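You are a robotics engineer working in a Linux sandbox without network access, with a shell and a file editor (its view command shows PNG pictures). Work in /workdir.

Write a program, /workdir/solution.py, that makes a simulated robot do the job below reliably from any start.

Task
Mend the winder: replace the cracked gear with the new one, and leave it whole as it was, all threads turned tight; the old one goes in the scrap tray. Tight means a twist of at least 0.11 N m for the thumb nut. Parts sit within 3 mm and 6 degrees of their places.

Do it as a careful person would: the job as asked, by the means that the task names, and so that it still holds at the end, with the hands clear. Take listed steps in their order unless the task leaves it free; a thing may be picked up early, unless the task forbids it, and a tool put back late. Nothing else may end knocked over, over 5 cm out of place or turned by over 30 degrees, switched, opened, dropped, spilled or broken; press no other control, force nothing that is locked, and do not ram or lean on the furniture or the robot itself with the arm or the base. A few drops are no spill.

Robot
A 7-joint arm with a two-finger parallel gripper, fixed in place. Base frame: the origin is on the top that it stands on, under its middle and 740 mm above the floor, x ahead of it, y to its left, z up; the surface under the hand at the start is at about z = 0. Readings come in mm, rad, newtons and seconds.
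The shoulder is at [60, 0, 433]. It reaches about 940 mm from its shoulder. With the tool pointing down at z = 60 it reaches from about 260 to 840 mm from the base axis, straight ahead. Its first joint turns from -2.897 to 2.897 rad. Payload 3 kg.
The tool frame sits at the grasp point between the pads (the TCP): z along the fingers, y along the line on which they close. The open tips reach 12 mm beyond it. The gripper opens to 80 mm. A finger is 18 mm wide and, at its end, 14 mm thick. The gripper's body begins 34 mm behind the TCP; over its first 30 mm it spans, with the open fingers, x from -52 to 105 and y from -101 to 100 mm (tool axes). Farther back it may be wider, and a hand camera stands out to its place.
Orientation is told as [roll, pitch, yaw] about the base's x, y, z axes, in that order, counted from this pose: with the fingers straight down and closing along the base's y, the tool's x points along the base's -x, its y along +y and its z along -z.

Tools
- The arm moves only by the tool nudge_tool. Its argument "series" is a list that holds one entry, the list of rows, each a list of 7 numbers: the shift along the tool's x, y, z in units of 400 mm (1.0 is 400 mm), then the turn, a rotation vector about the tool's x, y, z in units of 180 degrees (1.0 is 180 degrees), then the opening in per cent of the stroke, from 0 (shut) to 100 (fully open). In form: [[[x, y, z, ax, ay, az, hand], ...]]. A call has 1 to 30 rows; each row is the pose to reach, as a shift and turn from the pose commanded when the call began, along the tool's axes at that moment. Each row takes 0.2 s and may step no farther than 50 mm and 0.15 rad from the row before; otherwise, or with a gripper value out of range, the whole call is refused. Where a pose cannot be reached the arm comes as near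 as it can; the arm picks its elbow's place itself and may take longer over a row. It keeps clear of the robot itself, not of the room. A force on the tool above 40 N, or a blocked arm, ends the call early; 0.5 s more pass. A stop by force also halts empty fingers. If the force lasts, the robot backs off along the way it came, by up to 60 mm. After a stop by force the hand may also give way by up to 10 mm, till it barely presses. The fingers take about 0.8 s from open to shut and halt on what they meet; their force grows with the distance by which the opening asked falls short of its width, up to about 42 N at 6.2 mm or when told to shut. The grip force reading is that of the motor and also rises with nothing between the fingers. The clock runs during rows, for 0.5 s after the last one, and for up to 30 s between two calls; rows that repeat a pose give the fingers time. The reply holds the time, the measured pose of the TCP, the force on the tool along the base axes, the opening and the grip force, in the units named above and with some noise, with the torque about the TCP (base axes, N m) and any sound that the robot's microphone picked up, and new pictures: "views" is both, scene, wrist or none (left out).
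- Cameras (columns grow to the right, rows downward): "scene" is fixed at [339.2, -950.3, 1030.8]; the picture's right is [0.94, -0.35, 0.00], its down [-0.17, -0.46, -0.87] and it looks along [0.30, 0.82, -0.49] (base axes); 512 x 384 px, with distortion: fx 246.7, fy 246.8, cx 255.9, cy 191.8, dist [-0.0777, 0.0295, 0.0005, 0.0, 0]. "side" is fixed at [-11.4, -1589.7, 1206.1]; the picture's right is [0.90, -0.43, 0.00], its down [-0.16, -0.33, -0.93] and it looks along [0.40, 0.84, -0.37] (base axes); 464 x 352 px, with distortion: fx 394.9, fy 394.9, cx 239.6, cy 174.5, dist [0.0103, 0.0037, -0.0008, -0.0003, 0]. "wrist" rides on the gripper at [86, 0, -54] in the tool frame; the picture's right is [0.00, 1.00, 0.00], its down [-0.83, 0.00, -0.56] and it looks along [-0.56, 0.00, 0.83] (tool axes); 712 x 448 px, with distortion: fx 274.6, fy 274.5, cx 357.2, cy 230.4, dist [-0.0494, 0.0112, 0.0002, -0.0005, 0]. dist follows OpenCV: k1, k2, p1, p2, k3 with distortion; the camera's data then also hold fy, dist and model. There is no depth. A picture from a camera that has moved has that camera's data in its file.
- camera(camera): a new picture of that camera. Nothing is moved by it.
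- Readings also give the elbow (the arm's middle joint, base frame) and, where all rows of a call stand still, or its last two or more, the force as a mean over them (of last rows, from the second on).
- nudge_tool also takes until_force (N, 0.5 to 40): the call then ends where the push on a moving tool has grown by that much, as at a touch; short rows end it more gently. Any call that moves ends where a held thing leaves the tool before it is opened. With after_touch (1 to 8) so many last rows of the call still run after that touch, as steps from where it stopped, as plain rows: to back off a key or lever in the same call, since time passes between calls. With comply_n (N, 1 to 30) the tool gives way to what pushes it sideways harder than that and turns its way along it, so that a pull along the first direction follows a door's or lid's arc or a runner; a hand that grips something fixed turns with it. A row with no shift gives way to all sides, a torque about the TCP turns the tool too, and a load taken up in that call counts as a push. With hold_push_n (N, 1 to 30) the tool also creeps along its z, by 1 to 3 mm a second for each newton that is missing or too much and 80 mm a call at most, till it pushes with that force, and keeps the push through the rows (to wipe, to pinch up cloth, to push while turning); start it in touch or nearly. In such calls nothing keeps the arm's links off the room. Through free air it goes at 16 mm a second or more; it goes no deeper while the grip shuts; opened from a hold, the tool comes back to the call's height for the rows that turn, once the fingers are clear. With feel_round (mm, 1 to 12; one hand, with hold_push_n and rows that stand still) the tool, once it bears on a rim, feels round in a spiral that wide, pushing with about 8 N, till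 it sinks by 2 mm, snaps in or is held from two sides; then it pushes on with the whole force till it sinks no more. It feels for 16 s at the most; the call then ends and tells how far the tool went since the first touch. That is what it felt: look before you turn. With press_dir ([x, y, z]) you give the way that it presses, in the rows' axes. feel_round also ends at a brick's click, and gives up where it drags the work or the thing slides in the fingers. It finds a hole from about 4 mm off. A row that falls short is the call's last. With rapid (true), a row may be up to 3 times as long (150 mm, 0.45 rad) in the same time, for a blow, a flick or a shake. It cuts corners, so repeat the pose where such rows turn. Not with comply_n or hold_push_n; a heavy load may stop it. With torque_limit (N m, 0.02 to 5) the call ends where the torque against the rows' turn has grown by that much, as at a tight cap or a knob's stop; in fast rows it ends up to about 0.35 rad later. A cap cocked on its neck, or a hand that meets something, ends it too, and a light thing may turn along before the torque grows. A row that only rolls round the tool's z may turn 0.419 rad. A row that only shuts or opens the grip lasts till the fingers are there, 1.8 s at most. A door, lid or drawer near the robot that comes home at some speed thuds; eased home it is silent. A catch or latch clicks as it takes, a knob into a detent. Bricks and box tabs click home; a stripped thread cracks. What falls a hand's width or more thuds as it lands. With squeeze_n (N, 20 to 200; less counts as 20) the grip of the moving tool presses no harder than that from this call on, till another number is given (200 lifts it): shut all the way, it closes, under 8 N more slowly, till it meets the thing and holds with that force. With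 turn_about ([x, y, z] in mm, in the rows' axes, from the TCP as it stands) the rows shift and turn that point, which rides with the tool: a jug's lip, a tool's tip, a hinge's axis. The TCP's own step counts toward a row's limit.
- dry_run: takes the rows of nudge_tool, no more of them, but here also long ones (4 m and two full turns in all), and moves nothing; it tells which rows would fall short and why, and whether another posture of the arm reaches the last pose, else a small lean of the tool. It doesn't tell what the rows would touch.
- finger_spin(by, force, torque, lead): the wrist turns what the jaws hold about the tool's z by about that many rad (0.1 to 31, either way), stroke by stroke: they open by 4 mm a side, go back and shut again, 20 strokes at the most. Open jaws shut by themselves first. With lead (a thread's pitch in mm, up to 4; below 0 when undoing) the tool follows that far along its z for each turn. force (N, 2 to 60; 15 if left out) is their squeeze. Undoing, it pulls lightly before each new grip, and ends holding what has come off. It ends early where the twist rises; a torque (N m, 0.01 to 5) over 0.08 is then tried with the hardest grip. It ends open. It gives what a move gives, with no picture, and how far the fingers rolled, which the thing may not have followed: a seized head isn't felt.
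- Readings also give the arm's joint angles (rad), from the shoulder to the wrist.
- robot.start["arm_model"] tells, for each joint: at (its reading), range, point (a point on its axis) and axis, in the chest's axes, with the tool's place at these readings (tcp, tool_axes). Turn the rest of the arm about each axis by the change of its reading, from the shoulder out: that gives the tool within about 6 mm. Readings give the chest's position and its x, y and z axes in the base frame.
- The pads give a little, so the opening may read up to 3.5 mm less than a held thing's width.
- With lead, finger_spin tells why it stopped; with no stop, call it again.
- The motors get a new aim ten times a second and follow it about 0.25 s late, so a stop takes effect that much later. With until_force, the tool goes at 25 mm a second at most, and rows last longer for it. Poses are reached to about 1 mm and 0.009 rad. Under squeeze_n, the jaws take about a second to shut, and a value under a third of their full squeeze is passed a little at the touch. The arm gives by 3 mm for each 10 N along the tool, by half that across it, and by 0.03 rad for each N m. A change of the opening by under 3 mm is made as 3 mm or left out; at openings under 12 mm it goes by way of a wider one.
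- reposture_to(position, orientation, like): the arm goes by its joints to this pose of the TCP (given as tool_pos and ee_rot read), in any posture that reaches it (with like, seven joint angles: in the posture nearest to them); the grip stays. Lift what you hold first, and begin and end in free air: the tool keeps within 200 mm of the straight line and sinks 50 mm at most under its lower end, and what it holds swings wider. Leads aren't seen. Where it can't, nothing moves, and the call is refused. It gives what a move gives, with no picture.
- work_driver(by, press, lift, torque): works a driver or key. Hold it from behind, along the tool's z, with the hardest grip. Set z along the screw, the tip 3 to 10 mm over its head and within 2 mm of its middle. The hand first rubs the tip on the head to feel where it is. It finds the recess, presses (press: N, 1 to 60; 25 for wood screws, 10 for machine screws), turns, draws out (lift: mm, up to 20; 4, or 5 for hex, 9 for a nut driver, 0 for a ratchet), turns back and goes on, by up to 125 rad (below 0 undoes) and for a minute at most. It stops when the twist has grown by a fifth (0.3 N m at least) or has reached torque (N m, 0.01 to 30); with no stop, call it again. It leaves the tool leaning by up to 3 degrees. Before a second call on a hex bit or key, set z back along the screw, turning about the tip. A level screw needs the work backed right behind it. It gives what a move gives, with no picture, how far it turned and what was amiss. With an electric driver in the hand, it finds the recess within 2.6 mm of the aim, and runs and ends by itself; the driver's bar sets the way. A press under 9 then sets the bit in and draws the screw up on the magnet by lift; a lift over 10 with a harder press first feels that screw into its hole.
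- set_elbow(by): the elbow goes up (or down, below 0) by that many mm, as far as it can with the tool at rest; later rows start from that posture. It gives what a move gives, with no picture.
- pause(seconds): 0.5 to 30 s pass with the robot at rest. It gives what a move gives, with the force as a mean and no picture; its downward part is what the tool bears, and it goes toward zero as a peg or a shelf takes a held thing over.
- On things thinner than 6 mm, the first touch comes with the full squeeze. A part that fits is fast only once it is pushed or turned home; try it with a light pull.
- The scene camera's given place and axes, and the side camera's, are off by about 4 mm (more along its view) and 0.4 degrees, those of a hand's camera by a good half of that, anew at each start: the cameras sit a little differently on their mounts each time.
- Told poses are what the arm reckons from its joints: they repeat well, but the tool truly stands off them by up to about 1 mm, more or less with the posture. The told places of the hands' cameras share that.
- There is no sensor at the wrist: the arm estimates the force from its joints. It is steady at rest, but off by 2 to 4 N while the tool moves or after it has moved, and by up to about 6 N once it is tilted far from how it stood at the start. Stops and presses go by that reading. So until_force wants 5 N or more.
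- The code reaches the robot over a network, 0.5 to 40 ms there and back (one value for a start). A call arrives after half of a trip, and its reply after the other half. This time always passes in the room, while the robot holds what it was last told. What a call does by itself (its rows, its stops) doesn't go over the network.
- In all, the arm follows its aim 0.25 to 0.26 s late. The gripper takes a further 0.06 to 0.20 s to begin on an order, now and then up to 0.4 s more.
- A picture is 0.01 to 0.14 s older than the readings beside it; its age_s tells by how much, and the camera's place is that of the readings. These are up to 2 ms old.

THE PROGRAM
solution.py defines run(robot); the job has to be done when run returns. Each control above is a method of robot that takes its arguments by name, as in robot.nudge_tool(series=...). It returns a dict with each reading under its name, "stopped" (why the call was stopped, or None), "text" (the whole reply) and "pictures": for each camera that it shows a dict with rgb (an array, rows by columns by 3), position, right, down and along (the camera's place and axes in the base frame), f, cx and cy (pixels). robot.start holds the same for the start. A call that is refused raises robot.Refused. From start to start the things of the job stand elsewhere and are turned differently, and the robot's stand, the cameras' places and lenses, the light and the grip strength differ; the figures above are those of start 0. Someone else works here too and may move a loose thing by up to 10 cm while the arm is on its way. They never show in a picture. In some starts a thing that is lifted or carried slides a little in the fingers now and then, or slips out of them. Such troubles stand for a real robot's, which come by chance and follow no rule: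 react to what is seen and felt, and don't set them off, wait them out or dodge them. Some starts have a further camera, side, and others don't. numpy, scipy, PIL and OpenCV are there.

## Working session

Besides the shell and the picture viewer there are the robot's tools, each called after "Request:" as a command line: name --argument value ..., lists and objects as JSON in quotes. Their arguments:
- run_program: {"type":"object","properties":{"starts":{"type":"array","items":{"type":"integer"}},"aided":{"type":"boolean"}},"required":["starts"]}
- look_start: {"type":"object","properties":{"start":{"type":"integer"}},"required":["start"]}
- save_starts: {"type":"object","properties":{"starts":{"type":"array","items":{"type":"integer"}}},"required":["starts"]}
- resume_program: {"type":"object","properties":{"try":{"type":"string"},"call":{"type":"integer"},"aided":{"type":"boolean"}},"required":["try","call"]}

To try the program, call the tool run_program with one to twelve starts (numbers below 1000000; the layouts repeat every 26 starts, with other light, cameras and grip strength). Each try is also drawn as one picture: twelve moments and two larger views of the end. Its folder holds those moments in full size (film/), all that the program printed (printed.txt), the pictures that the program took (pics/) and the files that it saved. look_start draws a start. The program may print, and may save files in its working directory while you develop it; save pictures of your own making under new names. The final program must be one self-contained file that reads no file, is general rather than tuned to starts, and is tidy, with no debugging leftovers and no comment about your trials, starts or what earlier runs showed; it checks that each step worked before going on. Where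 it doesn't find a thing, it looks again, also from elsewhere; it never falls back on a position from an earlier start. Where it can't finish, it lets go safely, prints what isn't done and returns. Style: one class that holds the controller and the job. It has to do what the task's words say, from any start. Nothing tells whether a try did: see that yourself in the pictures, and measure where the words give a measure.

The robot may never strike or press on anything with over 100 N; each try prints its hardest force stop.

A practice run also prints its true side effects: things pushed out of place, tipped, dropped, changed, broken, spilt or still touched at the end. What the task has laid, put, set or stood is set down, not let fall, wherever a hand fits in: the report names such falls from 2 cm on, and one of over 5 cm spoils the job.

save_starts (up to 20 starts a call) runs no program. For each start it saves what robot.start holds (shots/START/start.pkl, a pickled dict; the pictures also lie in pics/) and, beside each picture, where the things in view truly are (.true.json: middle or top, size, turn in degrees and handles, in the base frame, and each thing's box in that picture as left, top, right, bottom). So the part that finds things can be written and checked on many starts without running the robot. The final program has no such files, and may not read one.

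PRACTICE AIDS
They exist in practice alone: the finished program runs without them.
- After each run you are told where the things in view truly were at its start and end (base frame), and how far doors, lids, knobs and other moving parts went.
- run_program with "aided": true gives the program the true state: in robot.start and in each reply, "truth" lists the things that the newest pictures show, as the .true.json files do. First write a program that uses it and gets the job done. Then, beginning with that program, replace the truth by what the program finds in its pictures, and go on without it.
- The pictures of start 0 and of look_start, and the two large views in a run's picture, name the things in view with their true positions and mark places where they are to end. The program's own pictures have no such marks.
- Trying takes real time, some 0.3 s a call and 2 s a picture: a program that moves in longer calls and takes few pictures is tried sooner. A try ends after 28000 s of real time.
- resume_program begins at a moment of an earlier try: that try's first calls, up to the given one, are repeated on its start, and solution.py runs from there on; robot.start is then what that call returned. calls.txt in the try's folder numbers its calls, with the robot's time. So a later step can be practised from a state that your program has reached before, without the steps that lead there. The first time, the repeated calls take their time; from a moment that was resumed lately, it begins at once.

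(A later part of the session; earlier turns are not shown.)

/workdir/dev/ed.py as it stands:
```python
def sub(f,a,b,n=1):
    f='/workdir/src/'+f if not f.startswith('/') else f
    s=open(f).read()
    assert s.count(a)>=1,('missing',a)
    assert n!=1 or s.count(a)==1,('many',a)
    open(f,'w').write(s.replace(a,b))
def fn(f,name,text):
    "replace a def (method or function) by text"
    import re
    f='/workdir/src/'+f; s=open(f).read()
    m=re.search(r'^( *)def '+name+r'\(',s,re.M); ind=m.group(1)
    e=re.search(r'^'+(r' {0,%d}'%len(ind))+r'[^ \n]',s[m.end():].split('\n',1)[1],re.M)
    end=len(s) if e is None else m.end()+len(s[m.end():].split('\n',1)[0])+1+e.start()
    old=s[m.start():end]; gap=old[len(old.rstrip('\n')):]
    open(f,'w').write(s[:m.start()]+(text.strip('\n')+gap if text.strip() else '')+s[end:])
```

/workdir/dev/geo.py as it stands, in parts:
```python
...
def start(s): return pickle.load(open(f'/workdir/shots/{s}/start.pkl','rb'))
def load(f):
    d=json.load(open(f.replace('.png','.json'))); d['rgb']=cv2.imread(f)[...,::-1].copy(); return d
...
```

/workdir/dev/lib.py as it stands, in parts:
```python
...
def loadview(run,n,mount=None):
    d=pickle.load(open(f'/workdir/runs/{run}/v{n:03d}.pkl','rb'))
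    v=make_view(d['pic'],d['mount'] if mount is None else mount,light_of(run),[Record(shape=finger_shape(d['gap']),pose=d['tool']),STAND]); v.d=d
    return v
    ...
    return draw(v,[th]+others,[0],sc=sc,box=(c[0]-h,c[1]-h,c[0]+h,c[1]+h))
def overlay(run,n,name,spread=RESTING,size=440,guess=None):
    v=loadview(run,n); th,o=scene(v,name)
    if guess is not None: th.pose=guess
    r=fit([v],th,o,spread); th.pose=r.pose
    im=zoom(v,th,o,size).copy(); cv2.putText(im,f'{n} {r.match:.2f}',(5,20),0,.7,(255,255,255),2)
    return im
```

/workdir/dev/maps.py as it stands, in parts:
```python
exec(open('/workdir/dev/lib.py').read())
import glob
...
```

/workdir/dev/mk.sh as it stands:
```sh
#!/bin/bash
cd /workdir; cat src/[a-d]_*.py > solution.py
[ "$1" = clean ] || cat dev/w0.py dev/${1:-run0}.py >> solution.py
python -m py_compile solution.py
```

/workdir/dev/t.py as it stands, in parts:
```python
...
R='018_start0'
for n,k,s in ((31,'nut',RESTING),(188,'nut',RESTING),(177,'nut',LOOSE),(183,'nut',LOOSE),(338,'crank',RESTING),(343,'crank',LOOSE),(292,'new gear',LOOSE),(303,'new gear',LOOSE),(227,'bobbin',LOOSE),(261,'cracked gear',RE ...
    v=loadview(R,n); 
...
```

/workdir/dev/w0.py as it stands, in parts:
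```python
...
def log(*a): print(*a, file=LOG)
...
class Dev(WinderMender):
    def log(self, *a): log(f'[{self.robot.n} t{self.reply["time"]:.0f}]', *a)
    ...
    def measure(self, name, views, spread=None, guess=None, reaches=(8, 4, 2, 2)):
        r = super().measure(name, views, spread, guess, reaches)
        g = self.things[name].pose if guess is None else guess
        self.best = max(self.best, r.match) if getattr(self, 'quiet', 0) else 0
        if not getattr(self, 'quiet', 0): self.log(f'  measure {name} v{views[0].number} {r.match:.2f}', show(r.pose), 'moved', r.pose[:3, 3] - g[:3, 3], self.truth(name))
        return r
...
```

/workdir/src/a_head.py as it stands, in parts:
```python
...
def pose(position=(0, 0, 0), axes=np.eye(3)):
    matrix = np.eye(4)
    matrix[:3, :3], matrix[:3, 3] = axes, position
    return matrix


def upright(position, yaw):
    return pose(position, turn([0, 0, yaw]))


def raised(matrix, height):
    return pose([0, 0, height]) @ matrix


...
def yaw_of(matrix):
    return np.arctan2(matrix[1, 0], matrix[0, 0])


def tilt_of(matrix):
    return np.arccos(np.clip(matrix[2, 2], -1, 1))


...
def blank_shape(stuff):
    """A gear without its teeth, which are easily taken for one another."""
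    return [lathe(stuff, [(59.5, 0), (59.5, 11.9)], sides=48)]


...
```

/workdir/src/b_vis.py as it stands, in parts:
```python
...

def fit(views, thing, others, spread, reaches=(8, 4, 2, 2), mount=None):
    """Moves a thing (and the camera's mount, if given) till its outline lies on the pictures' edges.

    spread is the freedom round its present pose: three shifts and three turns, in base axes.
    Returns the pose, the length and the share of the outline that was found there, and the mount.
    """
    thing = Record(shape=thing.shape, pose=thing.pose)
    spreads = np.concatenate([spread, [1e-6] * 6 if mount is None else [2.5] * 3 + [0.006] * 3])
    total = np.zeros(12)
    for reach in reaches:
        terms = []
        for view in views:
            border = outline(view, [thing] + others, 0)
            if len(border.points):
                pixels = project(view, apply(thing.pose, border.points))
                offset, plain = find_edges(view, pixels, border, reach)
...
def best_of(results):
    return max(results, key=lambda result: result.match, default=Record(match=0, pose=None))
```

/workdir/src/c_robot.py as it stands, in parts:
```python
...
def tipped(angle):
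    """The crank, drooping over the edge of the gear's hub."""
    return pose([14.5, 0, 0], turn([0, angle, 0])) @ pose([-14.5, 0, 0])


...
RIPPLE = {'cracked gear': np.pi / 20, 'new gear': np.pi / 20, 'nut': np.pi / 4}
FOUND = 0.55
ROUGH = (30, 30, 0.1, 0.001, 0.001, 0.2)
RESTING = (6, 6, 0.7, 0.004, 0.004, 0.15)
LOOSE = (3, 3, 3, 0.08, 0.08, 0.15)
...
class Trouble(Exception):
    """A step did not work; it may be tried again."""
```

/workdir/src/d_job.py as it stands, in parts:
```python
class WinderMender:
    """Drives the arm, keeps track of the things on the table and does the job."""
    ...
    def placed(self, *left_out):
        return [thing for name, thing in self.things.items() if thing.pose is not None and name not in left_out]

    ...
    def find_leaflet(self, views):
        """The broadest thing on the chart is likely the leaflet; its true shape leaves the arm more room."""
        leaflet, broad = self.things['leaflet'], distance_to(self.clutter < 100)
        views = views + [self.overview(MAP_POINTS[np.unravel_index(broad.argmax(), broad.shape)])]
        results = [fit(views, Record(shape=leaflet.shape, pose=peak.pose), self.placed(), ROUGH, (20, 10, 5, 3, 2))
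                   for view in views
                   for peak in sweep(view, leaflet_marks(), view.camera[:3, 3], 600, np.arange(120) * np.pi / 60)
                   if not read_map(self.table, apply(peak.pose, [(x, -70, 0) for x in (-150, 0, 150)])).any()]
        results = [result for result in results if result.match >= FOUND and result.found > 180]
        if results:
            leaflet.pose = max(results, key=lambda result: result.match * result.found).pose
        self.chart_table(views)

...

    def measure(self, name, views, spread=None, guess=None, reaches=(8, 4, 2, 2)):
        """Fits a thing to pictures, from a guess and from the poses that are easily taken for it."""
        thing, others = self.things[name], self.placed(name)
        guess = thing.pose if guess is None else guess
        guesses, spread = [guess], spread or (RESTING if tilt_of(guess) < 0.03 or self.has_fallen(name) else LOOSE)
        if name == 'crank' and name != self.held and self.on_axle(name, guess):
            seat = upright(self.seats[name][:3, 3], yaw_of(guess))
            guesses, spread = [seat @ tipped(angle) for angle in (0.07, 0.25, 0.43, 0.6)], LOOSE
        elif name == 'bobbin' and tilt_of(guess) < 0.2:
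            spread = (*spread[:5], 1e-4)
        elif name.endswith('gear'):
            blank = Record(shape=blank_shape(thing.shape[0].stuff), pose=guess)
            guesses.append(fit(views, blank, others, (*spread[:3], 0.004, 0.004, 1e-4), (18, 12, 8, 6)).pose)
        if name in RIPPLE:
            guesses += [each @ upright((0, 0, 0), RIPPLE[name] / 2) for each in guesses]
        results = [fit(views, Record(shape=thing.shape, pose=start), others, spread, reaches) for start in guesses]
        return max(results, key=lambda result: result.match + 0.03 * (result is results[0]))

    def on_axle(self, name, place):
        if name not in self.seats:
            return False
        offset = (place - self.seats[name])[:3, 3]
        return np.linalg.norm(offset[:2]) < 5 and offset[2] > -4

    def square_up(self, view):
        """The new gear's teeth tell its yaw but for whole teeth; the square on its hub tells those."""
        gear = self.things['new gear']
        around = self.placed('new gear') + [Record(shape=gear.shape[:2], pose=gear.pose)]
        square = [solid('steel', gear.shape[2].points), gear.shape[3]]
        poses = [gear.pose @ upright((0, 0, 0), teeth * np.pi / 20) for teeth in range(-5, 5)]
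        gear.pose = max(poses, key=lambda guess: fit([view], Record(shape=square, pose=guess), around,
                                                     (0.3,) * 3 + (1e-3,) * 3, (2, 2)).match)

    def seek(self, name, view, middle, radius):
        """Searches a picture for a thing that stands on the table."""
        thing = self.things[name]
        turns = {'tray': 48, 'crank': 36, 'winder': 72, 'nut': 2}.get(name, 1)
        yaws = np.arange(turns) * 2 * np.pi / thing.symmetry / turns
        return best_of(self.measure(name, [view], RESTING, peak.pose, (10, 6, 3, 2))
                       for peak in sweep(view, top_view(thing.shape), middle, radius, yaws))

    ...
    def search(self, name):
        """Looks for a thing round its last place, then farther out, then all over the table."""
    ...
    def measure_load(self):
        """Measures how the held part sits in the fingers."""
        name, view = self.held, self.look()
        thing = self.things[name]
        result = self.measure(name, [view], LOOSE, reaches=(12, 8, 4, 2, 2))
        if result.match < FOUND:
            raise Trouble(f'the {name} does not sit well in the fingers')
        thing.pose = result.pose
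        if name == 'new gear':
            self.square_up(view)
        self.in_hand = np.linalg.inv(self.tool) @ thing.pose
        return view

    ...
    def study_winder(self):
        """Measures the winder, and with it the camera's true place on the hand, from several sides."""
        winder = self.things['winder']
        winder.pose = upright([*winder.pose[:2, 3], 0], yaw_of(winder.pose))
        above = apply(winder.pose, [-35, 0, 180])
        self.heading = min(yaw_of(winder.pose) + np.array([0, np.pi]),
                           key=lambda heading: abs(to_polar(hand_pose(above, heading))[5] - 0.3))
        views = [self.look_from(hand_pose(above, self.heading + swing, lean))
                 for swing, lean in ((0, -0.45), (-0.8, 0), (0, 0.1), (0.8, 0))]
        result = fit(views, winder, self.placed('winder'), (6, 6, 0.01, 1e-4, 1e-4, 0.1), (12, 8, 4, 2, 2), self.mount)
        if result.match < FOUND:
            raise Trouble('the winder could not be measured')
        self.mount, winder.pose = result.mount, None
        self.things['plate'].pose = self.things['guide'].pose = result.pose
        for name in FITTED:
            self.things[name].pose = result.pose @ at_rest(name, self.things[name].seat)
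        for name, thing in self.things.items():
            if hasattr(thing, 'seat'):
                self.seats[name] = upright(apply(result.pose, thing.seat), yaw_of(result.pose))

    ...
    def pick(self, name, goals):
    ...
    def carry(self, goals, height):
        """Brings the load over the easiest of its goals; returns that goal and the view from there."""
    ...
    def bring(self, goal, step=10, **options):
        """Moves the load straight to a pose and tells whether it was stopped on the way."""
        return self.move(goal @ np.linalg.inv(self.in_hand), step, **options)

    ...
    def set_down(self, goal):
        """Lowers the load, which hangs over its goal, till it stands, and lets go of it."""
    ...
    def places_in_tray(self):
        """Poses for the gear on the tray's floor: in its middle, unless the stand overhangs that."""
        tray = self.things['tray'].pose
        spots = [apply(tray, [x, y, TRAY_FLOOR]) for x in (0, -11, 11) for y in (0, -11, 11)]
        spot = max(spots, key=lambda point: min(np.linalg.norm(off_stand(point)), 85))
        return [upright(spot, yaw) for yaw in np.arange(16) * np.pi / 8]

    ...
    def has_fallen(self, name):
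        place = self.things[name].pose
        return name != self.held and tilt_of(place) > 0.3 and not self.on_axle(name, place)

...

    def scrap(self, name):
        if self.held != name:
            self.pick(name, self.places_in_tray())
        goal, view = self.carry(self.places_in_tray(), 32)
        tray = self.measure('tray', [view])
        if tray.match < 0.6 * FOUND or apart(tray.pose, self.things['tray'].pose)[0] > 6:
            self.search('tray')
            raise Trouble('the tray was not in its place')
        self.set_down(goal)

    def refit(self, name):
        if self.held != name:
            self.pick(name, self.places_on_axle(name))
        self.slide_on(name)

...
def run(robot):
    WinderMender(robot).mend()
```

View /tmp/m.png

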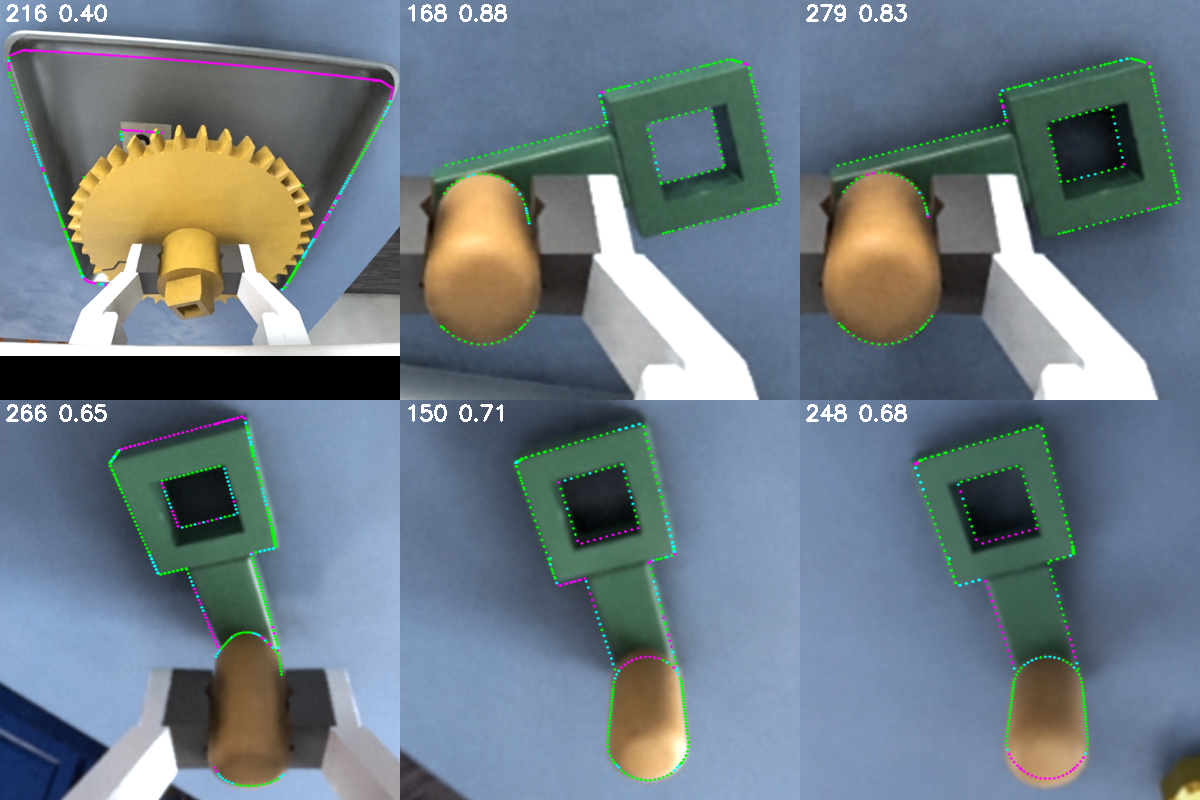

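```bash
cd /workdir; python - <<'E'
import sys; sys.path.insert(0,'dev')
from ed import *
A,B,D='a_head.py','b_vis.py','d_job.py'
sub(D,"""        return max(results, key=lambda result: result.match + 0.03 * (result is results[0]))
""","""        best = max(results, key=lambda result: result.match + 0.03 * (result is results[0]))
        if 0.25 < best.match < 0.75:
            return best_of([best, fit(views, Record(shape=thing.shape, pose=best.pose), others, spread, WIDE)])
        return best
""")
sub(D,"blank, others, (*spread[:3], 0.004, 0.004, 1e-4), (18, 12, 8, 6))","blank, others, (*spread[:3], 0.004, 0.004, 1e-4), WIDE[:4])")
sub('c_robot.py',"FOUND = 0.55\n","FOUND = 0.55\nWIDE = (20, 13, 8, 5, 3, 2)\n")
sub(D,"self.placed(), ROUGH, (20, 10, 5, 3, 2))","self.placed(), ROUGH, WIDE)")
fn(D,'scrap','''
    def scrap(self, name):
        if self.held != name:
            self.pick(name, self.places_in_tray())
        goal, view = self.carry(self.places_in_tray(), 32)
        tray, result = self.things['tray'], self.measure('tray', [view], RESTING, reaches=WIDE)
        shift = (result.pose - tray.pose)[:3, 3] * [1, 1, 0]
        if result.match < 0.6 * FOUND or np.linalg.norm(shift) > 15:
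            self.search('tray')
            raise Trouble('the tray was not in its place')
        tray.pose, goal = pose(shift) @ tray.pose, pose(shift) @ goal
        self.bring(raised(goal, 32), until_force=8)
        self.set_down(goal)
''')
E
cat > dev/redo.py <<'E'
"re-measure logged weak fits"
import sys; sys.path.insert(0,'/workdir/dev')
from lib import *
import glob,re
class R: pass
r=R(); r.start=pickle.load(open('/workdir/shots/0/start.pkl','rb')); m=WinderMender(r)
for d in sorted(glob.glob('/workdir/runs/04[37]_*'))[int(sys.argv[1])::2]:
    L=open(d+'/log.txt').read(); run=d.split('/')[-1]
    if not os.path.exists(d+'/state1.pkl'): continue
    m.seats=pickle.load(open(d+'/state1.pkl','rb'))['state']['seats']
    for k in list(re.finditer(r'measure (.*?) v(\d+) (0\.\d\d) (\(.*?\))',L))[:400]:
        name,n,old=k.group(1),int(k.group(2)),float(k.group(3))
        if (0.2<old<0.7 and not '204' in run) or name=='tray':
            v=loadview(run,n); m.held=v.d['held']
            for j in m.things: m.things[j].pose=v.d['poses'][j]
            res=m.measure(name,[v],LOOSE if m.held==name else None,reaches=WIDE if name=='tray' else (12,8,4,2,2) if m.held==name else (8,4,2,2))
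            print(run[-3:],name,n,old,'->%.2f'%res.match,k.group(4),res.pose[:3,3].round(1),np.degrees([yaw_of(res.pose),tilt_of(res.pose)]).round(1))
E
python dev/redo.py 0 > /tmp/d0 2>&1 & python dev/redo.py 1 > /tmp/d1 2>&1; wait; cat /tmp/d0 /tmp/d1 | sort -k2,2
```

```text
113 cracked gear 152 0.52 ->0.53 (478.1,181.8,20.9 y45.1 t0.0) [478.3 181.8  20.6] [44.9  0. ]
123 cracked gear 152 0.48 ->0.48 (565.2,-260.1,20.9 y0.1 t0.0) [ 565.2 -260.1   20.9] [0.1 0. ]
130 cracked gear 149 0.51 ->0.52 (548.6,251.8,20.7 y53.3 t0.0) [548.6 251.8  20.7] [53.3  0. ]
131 cracked gear 155 0.67 ->0.67 (616.1,-159.4,20.9 y-0.7 t0.0) [ 616.1 -159.4   20.9] [-0.7  0. ]
132 cracked gear 149 0.51 ->0.51 (615.1,-259.3,20.7 y0.3 t0.0) [ 615.3 -259.3   20.7] [0.4 0. ]
133 cracked gear 151 0.64 ->0.64 (477.3,251.3,20.8 y44.2 t0.0) [477.3 251.3  20.8] [44.2  0. ]
135 cracked gear 154 0.5 ->0.51 (615.2,-160.9,20.7 y-1.1 t0.0) [ 615.2 -160.9   20.7] [-1.1  0.1]
136 cracked gear 173 0.47 ->0.49 (566.5,-210.9,20.4 y-1.3 t0.0) [ 566.8 -211.    19.9] [-1.7  0.1]
140 cracked gear 159 0.5 ->0.50 (517.7,-262.0,20.5 y5.3 t0.0) [ 517.7 -262.    20.5] [5.3 0. ]
211 cracked gear 151 0.64 ->0.64 (477.7,253.4,20.7 y45.4 t0.0) [477.7 253.4  20.7] [45.4  0. ]
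212 cracked gear 151 0.65 ->0.67 (549.2,323.1,20.6 y44.6 t0.0) [549.2 323.1  20.4] [44.7  0. ]
224 cracked gear 150 0.5 ->0.52 (566.1,-260.3,20.9 y-0.8 t0.0) [ 566.1 -260.3   20.9] [-0.8  0. ]
132 crank 140 0.66 ->0.66 (426.0,-380.4,0.1 y-23.0 t0.0) [ 426.  -380.5    0.1] [-23.    0.1]
132 crank 248 0.66 ->0.66 (425.8,-380.6,0.3 y-23.0 t0.1) [ 425.8 -380.6    0.3] [-23.    0.1]
140 crank 150 0.68 ->0.68 (499.6,-405.5,-2.0 y-22.2 t0.1) [ 499.6 -405.5   -2. ] [-22.2   0.1]
140 crank 261 0.68 ->0.71 (499.2,-405.7,-2.9 y-22.2 t0.1) [ 499.2 -405.9   -4. ] [-22.1   0.2]
140 crank 266 0.57 ->0.57 (497.7,-405.4,-0.9 y-23.5 t3.8) [ 497.7 -405.4   -0.9] [-23.5   3.8]
219 crank 168 0.53 ->0.65 (442.3,403.2,29.7 y-18.8 t2.9) [442.6 402.2  31.5] [-21.5   0.8]
219 crank 279 0.56 ->0.58 (442.2,405.1,0.0 y-20.9 t1.9) [441.7 407.7  -4.4] [-20.7   4.2]
212 new gear 194 0.69 ->0.74 (654.1,582.4,0.5 y2.4 t0.1) [654.1 582.3   0.5] [2.4 0.1]
135 nut 365 0.68 ->0.68 (603.6,-208.3,33.4 y3.1 t1.9) [ 603.6 -208.3   33.3] [3.2 2. ]
113 tray 179 0.83 ->0.87 (196.9,-211.4,0.6 y44.8 t0.1) [ 198.2 -212.5    0.4] [45.3  0.4]
123 tray 179 0.74 ->0.76 (89.7,-341.5,0.5 y0.2 t0.2) [  89.7 -341.5    0.6] [0.2 0.2]
130 tray 176 0.83 ->0.83 (268.5,-139.4,-0.5 y45.2 t0.8) [ 268.5 -139.4   -0.5] [45.2  0.8]
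131 tray 182 0.79 ->0.75 (138.9,-238.3,1.2 y0.1 t0.1) [ 138.8 -240.4    0.5] [0.3 0.8]
132 tray 176 0.68 ->0.76 (137.3,-339.9,-1.6 y0.2 t0.6) [ 138.5 -339.7    0.2] [0.3 0.5]
133 tray 178 0.85 ->0.65 (196.7,-143.2,1.0 y-45.2 t0.4) [ 197.9 -142.8    0.2] [-44.3   1. ]
135 tray 181 0.83 ->0.80 (138.5,-239.2,1.4 y-0.3 t0.3) [ 138.6 -239.2    1.4] [-0.3  0.3]
136 tray 200 0.63 ->0.79 (89.9,-288.4,0.2 y-0.1 t0.3) [  89.8 -291.6    0.1] [0.1 0.5]
140 tray 186 0.74 ->0.46 (38.4,-338.3,0.4 y-0.2 t0.3) [  37.8 -339.3    0.2] [-1.   0.3]
142 tray 182 0.82 ->0.62 (138.8,-239.0,0.9 y0.1 t0.0) [ 138.9 -239.7    1. ] [-0.4  1.1]
204 tray 236 0.72 ->0.73 (37.6,-340.7,0.0 y0.2 t0.4) [  37.5 -340.7    0. ] [0.2 0.4]
211 tray 178 0.74 ->0.71 (196.5,-140.7,0.6 y45.0 t0.3) [ 196.5 -140.6    0.6] [44.9  0.4]
212 tray 178 0.68 ->0.84 (268.7,-71.7,0.1 y45.0 t0.8) [268.5 -68.4   0.2] [45.1  0.8]
219 tray 216 0.39 ->0.76 (584.2,497.9,0.2 y-134.9 t0.9) [581.2 494.9   0.5] [-134.8    0.7]
224 tray 177 0.63 ->0.83 (89.6,-340.0,0.3 y0.2 t0.3) [  89.3 -341.9    0.1] [0.2 0.4]
```

```bash
cd /workdir; python - <<'E'
import sys; sys.path.insert(0,'dev')
from ed import *
A,B,D='a_head.py','b_vis.py','d_job.py'
fn(D,'measure','''
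    def measure(self, name, views, spread=None, guess=None):
        """Fits a thing to pictures, from a guess and from the poses that are easily taken for it."""
        thing, others = self.things[name], self.placed(name)
        guess = thing.pose if guess is None else guess
        guesses, spread = [guess], spread or (RESTING if tilt_of(guess) < 0.03 or self.has_fallen(name) else LOOSE)
        if name == 'crank' and name != self.held and self.on_axle(name, guess):
            seat = upright(self.seats[name][:3, 3], yaw_of(guess))
            guesses, spread = [seat @ tipped(angle) for angle in (0.07, 0.25, 0.43, 0.6)], LOOSE
        elif name == 'bobbin' and tilt_of(guess) < 0.2:
            spread = (*spread[:5], 1e-4)
        elif name.endswith('gear'):
            blank = blank_shape(thing.shape[0].stuff)
            guesses.append(fit(views, blank, guess, others, (*spread[:3], 0.004, 0.004, 1e-4), WIDE[:4]).pose)
        if name in RIPPLE:
            guesses += [each @ upright((0, 0, 0), RIPPLE[name] / 2) for each in guesses]
        results = [fit(views, thing.shape, start, others, spread) for start in guesses]
        if best_of(results).match < 0.72:
            results += [fit(views, thing.shape, start, others, spread, WIDE) for start in (guess, best_of(results).pose)]
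        return max(results, key=lambda result: result.match + 0.03 * (result is results[0]))
''')
sub(B,"def fit(views, thing, others, spread,","def fit(views, shape, guess, others, spread,")
sub(B,"""Moves a thing (and""","""Moves a shape (and""")
sub(B,"spread is the freedom round its present pose:","spread is the freedom round the guessed pose:")
sub(B,"thing = Record(shape=thing.shape, pose=thing.pose)\n    spreads","thing = Record(shape=shape, pose=guess)\n    spreads")
sub(D,"fit(views, Record(shape=leaflet.shape, pose=peak.pose), self.placed()","fit(views, leaflet.shape, peak.pose, self.placed()")
sub(D,"""        gear.pose = max(poses, key=lambda guess: fit([view], Record(shape=square, pose=guess), around,
                                                     (0.3,) * 3 + (1e-3,) * 3, (2, 2)).match)
""","""        spread = (0.3, 0.3, 0.3, 0.001, 0.001, 0.001)
        gear.pose = max(poses, key=lambda guess: fit([view], square, guess, around, spread, (2, 2)).match)
""")
sub(D,"RESTING, peak.pose, (10, 6, 3, 2))","RESTING, peak.pose)")
sub(D,"LOOSE, reaches=(12, 8, 4, 2, 2))","LOOSE)")
sub(D,"RESTING, reaches=WIDE)","RESTING)")
sub(D,"""        result = fit(views, winder, self.placed('winder'), (6, 6, 0.01, 1e-4, 1e-4, 0.1), (12, 8, 4, 2, 2), self.mount)
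""","""        result = fit(views, winder.shape, winder.pose, self.placed('winder'), (6, 6, 0.01, 1e-4, 1e-4, 0.1),
                     (12, 8, 4, 2, 2), self.mount)
""")
sub('/workdir/dev/w0.py',"guess=None, reaches=(8, 4, 2, 2)):","guess=None):")
sub('/workdir/dev/w0.py',"spread, guess, reaches)","spread, guess)")
sub('/workdir/dev/lib.py',"fit([v],th,o,spread)","fit([v],th.shape,th.pose,o,spread)")
sub('/workdir/dev/redo.py',",reaches=WIDE if name=='tray' else (12,8,4,2,2) if m.held==name else (8,4,2,2))",")")
E
grep -n "fit(" src/*.py | cut -c1-140; python dev/redo.py 0 > /tmp/d0 2>&1 & python dev/redo.py 1 > /tmp/d1 2>&1; wait; cat /tmp/d0 /tmp/d1 | sort -k2,2 | grep -v cracked;  python dev/det.py 0 > /tmp/d0 2>&1 & python dev/det.py 1 > /tmp/d1 2>&1; wait; cat /tmp/d0 /tmp/d1
```

```text
src/b_vis.py:304:def fit(views, shape, guess, others, spread, reaches=(8, 4, 2, 2), mount=None):
src/d_job.py:176:        results = [fit(views, leaflet.shape, peak.pose, self.placed(), ROUGH, WIDE)
src/d_job.py:222:            guesses.append(fit(views, blank, guess, others, (*spread[:3], 0.004, 0.004, 1e-4), WIDE[:4]).pose)
src/d_job.py:225:        results = [fit(views, thing.shape, start, others, spread) for start in guesses]
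src/d_job.py:227:            results += [fit(views, thing.shape, start, others, spread, WIDE) for start in (guess, best_of(results).pose)]
src/d_job.py:243:        gear.pose = max(poses, key=lambda guess: fit([view], square, guess, around, spread, (2, 2)).match)
src/d_job.py:349:        result = fit(views, winder.shape, winder.pose, self.placed('winder'), (6, 6, 0.01, 1e-4, 1e-4, 0.1),
src/d_job.py:798:    def refit(self, name):
132 crank 140 0.66 ->0.66 (426.0,-380.4,0.1 y-23.0 t0.0) [ 426.  -380.4    0.1] [-23.   0.]
132 crank 248 0.66 ->0.66 (425.8,-380.6,0.3 y-23.0 t0.1) [ 425.8 -380.6    0.3] [-23.    0.1]
140 crank 150 0.68 ->0.68 (499.6,-405.5,-2.0 y-22.2 t0.1) [ 499.6 -405.5   -2. ] [-22.2   0.1]
140 crank 261 0.68 ->0.68 (499.2,-405.7,-2.9 y-22.2 t0.1) [ 499.2 -405.7   -2.9] [-22.2   0.1]
140 crank 266 0.57 ->0.65 (497.7,-405.4,-0.9 y-23.5 t3.8) [ 497.9 -405.6   -1.3] [-23.    3.1]
219 crank 168 0.53 ->0.88 (442.3,403.2,29.7 y-18.8 t2.9) [442.8 401.8  32.2] [-22.5   0.5]
219 crank 279 0.56 ->0.83 (442.2,405.1,0.0 y-20.9 t1.9) [442.5 404.2   1.2] [-23.5   0.8]
212 new gear 194 0.69 ->0.74 (654.1,582.4,0.5 y2.4 t0.1) [654.1 582.3   0.5] [2.4 0.1]
135 nut 365 0.68 ->0.68 (603.6,-208.3,33.4 y3.1 t1.9) [ 603.6 -208.3   33.3] [3.2 2. ]
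113 tray 179 0.83 ->0.81 (196.9,-211.4,0.6 y44.8 t0.1) [ 196.9 -211.4    0.6] [44.9  0.1]
123 tray 179 0.74 ->0.76 (89.7,-341.5,0.5 y0.2 t0.2) [  89.7 -341.5    0.6] [0.2 0.2]
130 tray 176 0.83 ->0.83 (268.5,-139.4,-0.5 y45.2 t0.8) [ 268.5 -139.4   -0.5] [45.2  0.8]
131 tray 182 0.79 ->0.77 (138.9,-238.3,1.2 y0.1 t0.1) [ 138.9 -238.3    1.2] [0.1 0.1]
132 tray 176 0.68 ->0.76 (137.3,-339.9,-1.6 y0.2 t0.6) [ 138.  -339.8    0.3] [0.1 0.5]
133 tray 178 0.85 ->0.85 (196.7,-143.2,1.0 y-45.2 t0.4) [ 196.7 -143.3    1. ] [-45.3   0.4]
135 tray 181 0.83 ->0.78 (138.5,-239.2,1.4 y-0.3 t0.3) [ 138.6 -239.2    1.4] [-0.3  0.3]
136 tray 200 0.63 ->0.79 (89.9,-288.4,0.2 y-0.1 t0.3) [  89.8 -291.6    0.1] [0.2 0.6]
140 tray 186 0.74 ->0.75 (38.4,-338.3,0.4 y-0.2 t0.3) [  38.4 -338.3    0.4] [-0.2  0.3]
142 tray 182 0.82 ->0.81 (138.8,-239.0,0.9 y0.1 t0.0) [ 138.8 -239.     0.9] [0.2 0.1]
204 tray 236 0.72 ->0.73 (37.6,-340.7,0.0 y0.2 t0.4) [  37.5 -340.7    0. ] [0.2 0.4]
211 tray 178 0.74 ->0.70 (196.5,-140.7,0.6 y45.0 t0.3) [ 196.5 -140.7    0.6] [45.   0.2]
212 tray 178 0.68 ->0.72 (268.7,-71.7,0.1 y45.0 t0.8) [268.7 -71.7   0.1] [45.1  0.8]
219 tray 216 0.39 ->0.76 (584.2,497.9,0.2 y-134.9 t0.9) [581.2 494.9   0.5] [-134.9    0.7]
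224 tray 177 0.63 ->0.83 (89.6,-340.0,0.3 y0.2 t0.3) [  89.3 -341.9    0.1] [0.2 0.4]
8 ['new gear FALSE 0.35 [551. 501.]']
14 ['new gear LOW 0.11 False px [233. 314.]']
18 ['new gear LOW 0.43 True px [366. 331.]']
114 ['new gear LOW 0.48 True px [352. 333.]']
120 ['tray FALSE 0.35 [ 238. -588.]']
201 ['new gear LOW 0.45 True px [191. 291.]']
223 ['new gear LOW 0.11 False px [172. 320.]']
233 ['new gear LOW 0.14 False px [499. 315.]', 'tray LOW 0.23 False px [163. 294.]']
247 ['new gear LOW 0.42 True px [307. 327.]', 'tray FALSE 0.36 [662. -93.]']
253 ['new gear LOW 0.46 True px [391. 316.]']
257 ['tray FALSE 0.40 [ 832. -401.]']
winder 47 [0.76 0.83 0.89]
new gear 31 [0.   0.42 0.59]
tray 9 [0.   0.48 0.73]
3 ['tray FALSE 0.33 [354. 430.]']
5 ['new gear LOW 0.16 False px [173. 326.]']
17 ['tray LOW 0.54 False px [ 77. 251.]', 'tray FALSE 0.54 [289.  69.]']
105 ['tray FALSE 0.37 [ 852. -306.]']
109 ['new gear LOW 0.47 True px [199. 278.]']
119 ['new gear LOW 0.44 True px [166. 298.]']
121 ['new gear LOW 0.11 False px [502. 333.]', 'tray LOW 0.22 False px [145. 318.]']
123 ['tray FALSE 0.45 [359. -33.]']
206 ['new gear LOW 0.45 True px [569. 291.]']
210 ['new gear LOW 0.08 False px [223. 332.]']
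212 ['tray FALSE 0.36 [600. -92.]']
218 ['new gear LOW 0.47 True px [146. 271.]']
220 ['new gear LOW 0.49 True px [367. 319.]']
222 ['tray FALSE 0.38 [ 846. -284.]']
236 ['new gear LOW 0.45 True px [350. 324.]']
248 ['tray FALSE 0.34 [605. -44.]']
254 ['tray LOW 0.62 False px [ 40. 156.]', 'tray FALSE 0.62 [288. -33.]']
256 ['tray FALSE 0.36 [283.  55.]']
winder 49 [0.81 0.86 0.9 ]
new gear 42 [0.   0.45 0.59]
tray 7 [0.   0.   0.68]
```

```bash
cd /workdir; for s in 17 254; do python -c "
import json;T=json.load(open('shots/$s/pics/000_wrist.true.json'));T=T['things'] if isinstance(T,dict) else T
print([(t.get('top'),t.get('centre')) for t in T if 'tray' in t['name']])"; done; sed -i 's/            results += \[fit(views, thing.shape, start, others, spread, WIDE) for start in (guess, best_of(results).pose)\]/            guesses = guess, best_of(results).pose\n            results += [fit(views, thing.shape, start, others, spread, WIDE) for start in guesses]/' src/d_job.py; awk 'length>120{print FILENAME": "FNR": "length}' src/*.py; bash dev/mk.sh
```

```text
[([290.0, 90.0, 4.0], None)]
[([290.0, -10.0, 4.0], None)]
```

Request:
run_program --starts '[204,254,257,218,223,201,245,250,229,234]'

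```text
start 204: the program ran to its end; ended at 610 s after 359 calls; force stops 0; side effects: none; picture: runs/048_start204/film.png
truly, at the start (base frame, mm): new gear middle [738.0, -199.0, 22.0], turned 140.0 degrees; bobbin middle [434.0, -260.0, 77.0], turned 0.0 degrees; crank middle [537.0, -260.0, 78.0], turned 0.0 degrees; thumb nut middle [515.0, -260.0, 76.0], turned 0.0 degrees; cracked gear middle [515.0, -260.0, 43.0], turned 0.0 degrees; scrap tray top [40.0, -340.0, 4.0], turned 0.0 degrees; leaflet middle [414.0, 64.0, 133.0], turned -2.0 degrees
truly, at the end (base frame, mm): new gear middle [515.0, -260.0, 43.0], turned 180.0 degrees; bobbin middle [434.0, -260.0, 77.0], turned -1.0 degrees; crank middle [537.0, -260.0, 78.0], turned -1.0 degrees; thumb nut middle [515.0, -260.0, 76.0], turned 66.0 degrees; cracked gear middle [39.0, -341.0, 26.0], turned -67.0 degrees; scrap tray top [40.0, -340.0, 4.0], turned 0.0 degrees; leaflet middle [414.0, 64.0, 133.0], turned -2.0 degrees
The nut holds a twist of 0.45 N m.
LEFT []

start 254: the program ran to its end; ended at 767 s after 485 calls; force stops 0; side effects: none; picture: runs/048_start254/film.png
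truly, at the start (base frame, mm): new gear middle [221.0, 752.0, 22.0], turned -36.0 degrees; bobbin middle [210.0, 384.0, 77.0], turned 90.0 degrees; crank middle [210.0, 487.0, 78.0], turned 90.0 degrees; thumb nut middle [210.0, 465.0, 76.0], turned 90.0 degrees; cracked gear middle [210.0, 465.0, 43.0], turned 90.0 degrees; scrap tray top [290.0, -10.0, 4.0], turned 90.0 degrees; leaflet middle [-31.0, 455.0, 133.0], turned 75.0 degrees
truly, at the end (base frame, mm): new gear middle [210.0, 465.0, 43.0], turned 0.0 degrees; bobbin middle [210.0, 384.0, 77.0], turned 86.0 degrees; crank middle [210.0, 487.0, 78.0], turned 90.0 degrees; thumb nut middle [210.0, 465.0, 76.0], turned 155.0 degrees; cracked gear middle [289.0, -11.0, 26.0], turned 23.0 degrees; scrap tray top [290.0, -10.0, 4.0], turned 90.0 degrees; leaflet middle [-31.0, 455.0, 133.0], turned 75.0 degrees
Trouble: the crank slipped out of the fingers.
Trouble: the crank slipped out of the fingers.
The nut holds a twist of 0.45 N m.
LEFT []

start 257: the program ran to its end; ended at 706 s after 434 calls; force stops 0; side effects: none; picture: runs/048_start257/film.png
truly, at the start (base frame, mm): new gear middle [811.0, -380.0, 22.0], turned 64.0 degrees; bobbin middle [534.0, -260.0, 77.0], turned 0.0 degrees; crank middle [637.0, -260.0, 78.0], turned 0.0 degrees; thumb nut middle [615.0, -260.0, 76.0], turned 0.0 degrees; cracked gear middle [615.0, -260.0, 43.0], turned 0.0 degrees; scrap tray top [140.0, -340.0, 4.0], turned 0.0 degrees; leaflet middle [379.0, 72.0, 133.0], turned 0.0 degrees
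truly, at the end (base frame, mm): new gear middle [615.0, -260.0, 43.0], turned 91.0 degrees; bobbin middle [534.0, -260.0, 77.0], turned -5.0 degrees; crank middle [636.0, -259.0, 78.0], turned 0.0 degrees; thumb nut middle [615.0, -260.0, 76.0], turned 65.0 degrees; cracked gear middle [141.0, -339.0, 26.0], turned -45.0 degrees; scrap tray top [140.0, -340.0, 4.0], turned 0.0 degrees; leaflet middle [379.0, 72.0, 133.0], turned 0.0 degrees
The nut holds a twist of 0.34 N m.
LEFT []

start 218: the program ran to its end; ended at 779 s after 466 calls; force stops 0; side effects: none; picture: runs/048_start218/film.png
truly, at the start (base frame, mm): new gear middle [776.0, -344.0, 22.0], turned -44.0 degrees; bobbin middle [434.0, -260.0, 77.0], turned 0.0 degrees; crank middle [537.0, -260.0, 78.0], turned 0.0 degrees; thumb nut middle [515.0, -260.0, 76.0], turned 0.0 degrees; cracked gear middle [515.0, -260.0, 43.0], turned 0.0 degrees; scrap tray top [40.0, -340.0, 4.0], turned 0.0 degrees; leaflet middle [501.0, -9.0, 133.0], turned 1.0 degrees; weaving cone middle [810.0, 90.0, 75.0], turned 0.0 degrees
truly, at the end (base frame, mm): new gear middle [515.0, -260.0, 43.0], turned -90.0 degrees; bobbin middle [434.0, -260.0, 77.0], turned -2.0 degrees; crank middle [537.0, -259.0, 77.0], turned 0.0 degrees; thumb nut middle [515.0, -260.0, 76.0], turned -12.0 degrees; cracked gear middle [38.0, -340.0, 26.0], turned -67.0 degrees; scrap tray top [40.0, -340.0, 4.0], turned 0.0 degrees; leaflet middle [501.0, -9.0, 133.0], turned 1.0 degrees
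The nut holds a twist of 0.35 N m.
Trouble: the crank is not in its place.
Trouble: the crank is not in its place.
Trouble: the crank is not in its place.
Trouble: the crank is not in its place.
Trouble: the crank is not in its place.
LEFT ['check the winder']

start 223: the program ran to its end; ended at 740 s after 461 calls; force stops 0; side effects: none; picture: runs/048_start223/film.png
truly, at the start (base frame, mm): new gear middle [831.0, -240.0, 22.0], turned -81.0 degrees; bobbin middle [534.0, -160.0, 77.0], turned 0.0 degrees; crank middle [637.0, -160.0, 78.0], turned 0.0 degrees; thumb nut middle [615.0, -160.0, 76.0], turned 0.0 degrees; cracked gear middle [615.0, -160.0, 43.0], turned 0.0 degrees; scrap tray top [140.0, -240.0, 4.0], turned 0.0 degrees; leaflet middle [409.0, 84.0, 133.0], turned 7.0 degrees
truly, at the end (base frame, mm): new gear middle [615.0, -160.0, 43.0], turned -178.0 degrees; bobbin middle [534.0, -160.0, 77.0], turned -136.0 degrees; crank middle [637.0, -159.0, 78.0], turned 1.0 degrees; thumb nut middle [615.0, -160.0, 76.0], turned 74.0 degrees; cracked gear middle [139.0, -241.0, 26.0], turned -68.0 degrees; scrap tray top [140.0, -240.0, 4.0], turned 0.0 degrees; leaflet middle [409.0, 84.0, 133.0], turned 7.0 degrees
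Trouble: the bobbin slipped out of the fingers.
The nut holds a twist of 0.45 N m.
LEFT []

start 201: the program ran to its end; ended at 653 s after 381 calls; force stops 0; side effects: none; picture: runs/048_start201/film.png
truly, at the start (base frame, mm): new gear middle [802.0, -201.0, 22.0], turned 24.0 degrees; bobbin middle [484.0, -260.0, 77.0], turned 0.0 degrees; crank middle [587.0, -260.0, 78.0], turned 0.0 degrees; thumb nut middle [565.0, -260.0, 76.0], turned 0.0 degrees; cracked gear middle [565.0, -260.0, 43.0], turned 0.0 degrees; scrap tray top [90.0, -340.0, 4.0], turned 0.0 degrees; leaflet middle [482.0, -13.0, 133.0], turned 2.0 degrees
truly, at the end (base frame, mm): new gear middle [565.0, -260.0, 43.0], turned 91.0 degrees; bobbin middle [484.0, -260.0, 77.0], turned -2.0 degrees; crank middle [587.0, -259.0, 78.0], turned 1.0 degrees; thumb nut middle [565.0, -260.0, 76.0], turned 67.0 degrees; cracked gear middle [85.0, -338.0, 26.0], turned -67.0 degrees; scrap tray top [90.0, -340.0, 4.0], turned 0.0 degrees; leaflet middle [482.0, -13.0, 133.0], turned 2.0 degrees
The nut holds a twist of 0.54 N m.
LEFT []

start 245: the program ran to its end; ended at 648 s after 370 calls; force stops 0; side effects: none; picture: runs/048_start245/film.png
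truly, at the start (base frame, mm): new gear middle [236.0, -133.0, 22.0], turned -56.0 degrees; bobbin middle [358.0, 160.0, 77.0], turned -135.0 degrees; crank middle [285.0, 87.0, 78.0], turned -135.0 degrees; cracked gear middle [300.0, 103.0, 43.0], turned -135.0 degrees; scrap tray top [580.0, 495.0, 4.0], turned -135.0 degrees; leaflet middle [659.0, 73.0, 133.0], turned -123.0 degrees; weaving cone middle [340.0, -353.0, 75.0], turned -135.0 degrees
truly, at the end (base frame, mm): new gear middle [300.0, 102.0, 43.0], turned -44.0 degrees; bobbin middle [358.0, 160.0, 77.0], turned -140.0 degrees; crank middle [286.0, 87.0, 78.0], turned -134.0 degrees; thumb nut middle [300.0, 103.0, 76.0], turned -70.0 degrees; cracked gear middle [579.0, 495.0, 26.0], turned -112.0 degrees; scrap tray top [580.0, 495.0, 4.0], turned -135.0 degrees; leaflet middle [659.0, 73.0, 133.0], turned -123.0 degrees
The nut holds a twist of 0.44 N m.
Trouble: the arm did not get through.
LEFT []

start 250: the program ran to its end; ended at 798 s after 494 calls; force stops 1, the hardest at 40 N; side effects: none; picture: runs/048_start250/film.png
truly, at the start (base frame, mm): new gear middle [827.0, -294.0, 22.0], turned -86.0 degrees; bobbin middle [484.0, -260.0, 77.0], turned 0.0 degrees; crank middle [587.0, -260.0, 78.0], turned 0.0 degrees; thumb nut middle [565.0, -260.0, 76.0], turned 0.0 degrees; cracked gear middle [565.0, -260.0, 43.0], turned 0.0 degrees; scrap tray top [90.0, -340.0, 4.0], turned 0.0 degrees; leaflet middle [510.0, 3.0, 133.0], turned 1.0 degrees; weaving cone middle [860.0, 90.0, 75.0], turned 0.0 degrees
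truly, at the end (base frame, mm): new gear middle [565.0, -260.0, 43.0], turned -1.0 degrees; bobbin middle [484.0, -260.0, 77.0], turned 0.0 degrees; crank middle [587.0, -259.0, 77.0], turned -1.0 degrees; thumb nut middle [565.0, -260.0, 77.0], turned 125.0 degrees; cracked gear middle [90.0, -338.0, 26.0], turned -67.0 degrees; scrap tray top [90.0, -340.0, 4.0], turned 0.0 degrees; leaflet middle [510.0, 3.0, 133.0], turned 1.0 degrees
The nut holds a twist of 0.41 N m.
Trouble: the crank is not in its place.
Trouble: the crank is not in its place.
Trouble: the crank is not in its place.
Trouble: the crank is not in its place.
Trouble: the crank is not in its place.
LEFT ['check the winder']

start 229: the program ran to its end; ended at 661 s after 390 calls; force stops 0; side effects: none; picture: runs/048_start229/film.png
truly, at the start (base frame, mm): new gear middle [847.0, -182.0, 22.0], turned 164.0 degrees; bobbin middle [484.0, -160.0, 77.0], turned 0.0 degrees; crank middle [587.0, -160.0, 78.0], turned 0.0 degrees; thumb nut middle [565.0, -160.0, 76.0], turned 0.0 degrees; cracked gear middle [565.0, -160.0, 43.0], turned 0.0 degrees; scrap tray top [90.0, -240.0, 4.0], turned 0.0 degrees; leaflet middle [435.0, 79.0, 133.0], turned 9.0 degrees
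truly, at the end (base frame, mm): new gear middle [565.0, -160.0, 43.0], turned -179.0 degrees; bobbin middle [484.0, -160.0, 77.0], turned 0.0 degrees; crank middle [587.0, -159.0, 78.0], turned 1.0 degrees; thumb nut middle [565.0, -160.0, 76.0], turned 66.0 degrees; cracked gear middle [90.0, -239.0, 26.0], turned -68.0 degrees; scrap tray top [90.0, -240.0, 4.0], turned 0.0 degrees; leaflet middle [435.0, 79.0, 133.0], turned 9.0 degrees
The nut holds a twist of 0.63 N m.
LEFT []

start 234: the program ran to its end; ended at 714 s after 424 calls; force stops 0; side effects: none; picture: runs/048_start234/film.png
truly, at the start (base frame, mm): new gear middle [681.0, 446.0, 22.0], turned -62.0 degrees; bobbin middle [491.0, 194.0, 77.0], turned 45.0 degrees; crank middle [563.0, 266.0, 78.0], turned 45.0 degrees; thumb nut middle [548.0, 251.0, 76.0], turned 45.0 degrees; cracked gear middle [548.0, 251.0, 43.0], turned 45.0 degrees; scrap tray top [269.0, -141.0, 4.0], turned 45.0 degrees; scrap tray middle [269.0, -141.0, 11.0], turned 45.0 degrees
truly, at the end (base frame, mm): new gear middle [548.0, 251.0, 43.0], turned -44.0 degrees; bobbin middle [491.0, 194.0, 77.0], turned 41.0 degrees; crank middle [563.0, 267.0, 78.0], turned 45.0 degrees; thumb nut middle [548.0, 251.0, 76.0], turned 109.0 degrees; cracked gear middle [268.0, -142.0, 26.0], turned -22.0 degrees; scrap tray top [269.0, -141.0, 4.0], turned 45.0 degrees; leaflet middle [312.0, 340.0, 133.0], turned 34.0 degrees
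Trouble: the crank slipped out of the fingers.
The nut holds a twist of 0.37 N m.
LEFT []
```

```bash
cd /workdir; ls; ls runs | tail -15; wc -l src/*; cat runs/048_start218/printed.txt | head -50
```

```text
__pycache__
dev
pics
runs
shots
solution.py
src
start0
047_start204
047_start211
047_start212
047_start219
047_start224
048_start201
048_start204
048_start218
048_start223
048_start229
048_start234
048_start245
048_start250
048_start254
048_start257
  219 src/a_head.py
  351 src/b_vis.py
  215 src/c_robot.py
  879 src/d_job.py
 1664 total
The nut holds a twist of 0.35 N m.
Trouble: the crank is not in its place.
Trouble: the crank is not in its place.
Trouble: the crank is not in its place.
Trouble: the crank is not in its place.
Trouble: the crank is not in its place.
LEFT ['check the winder']
```

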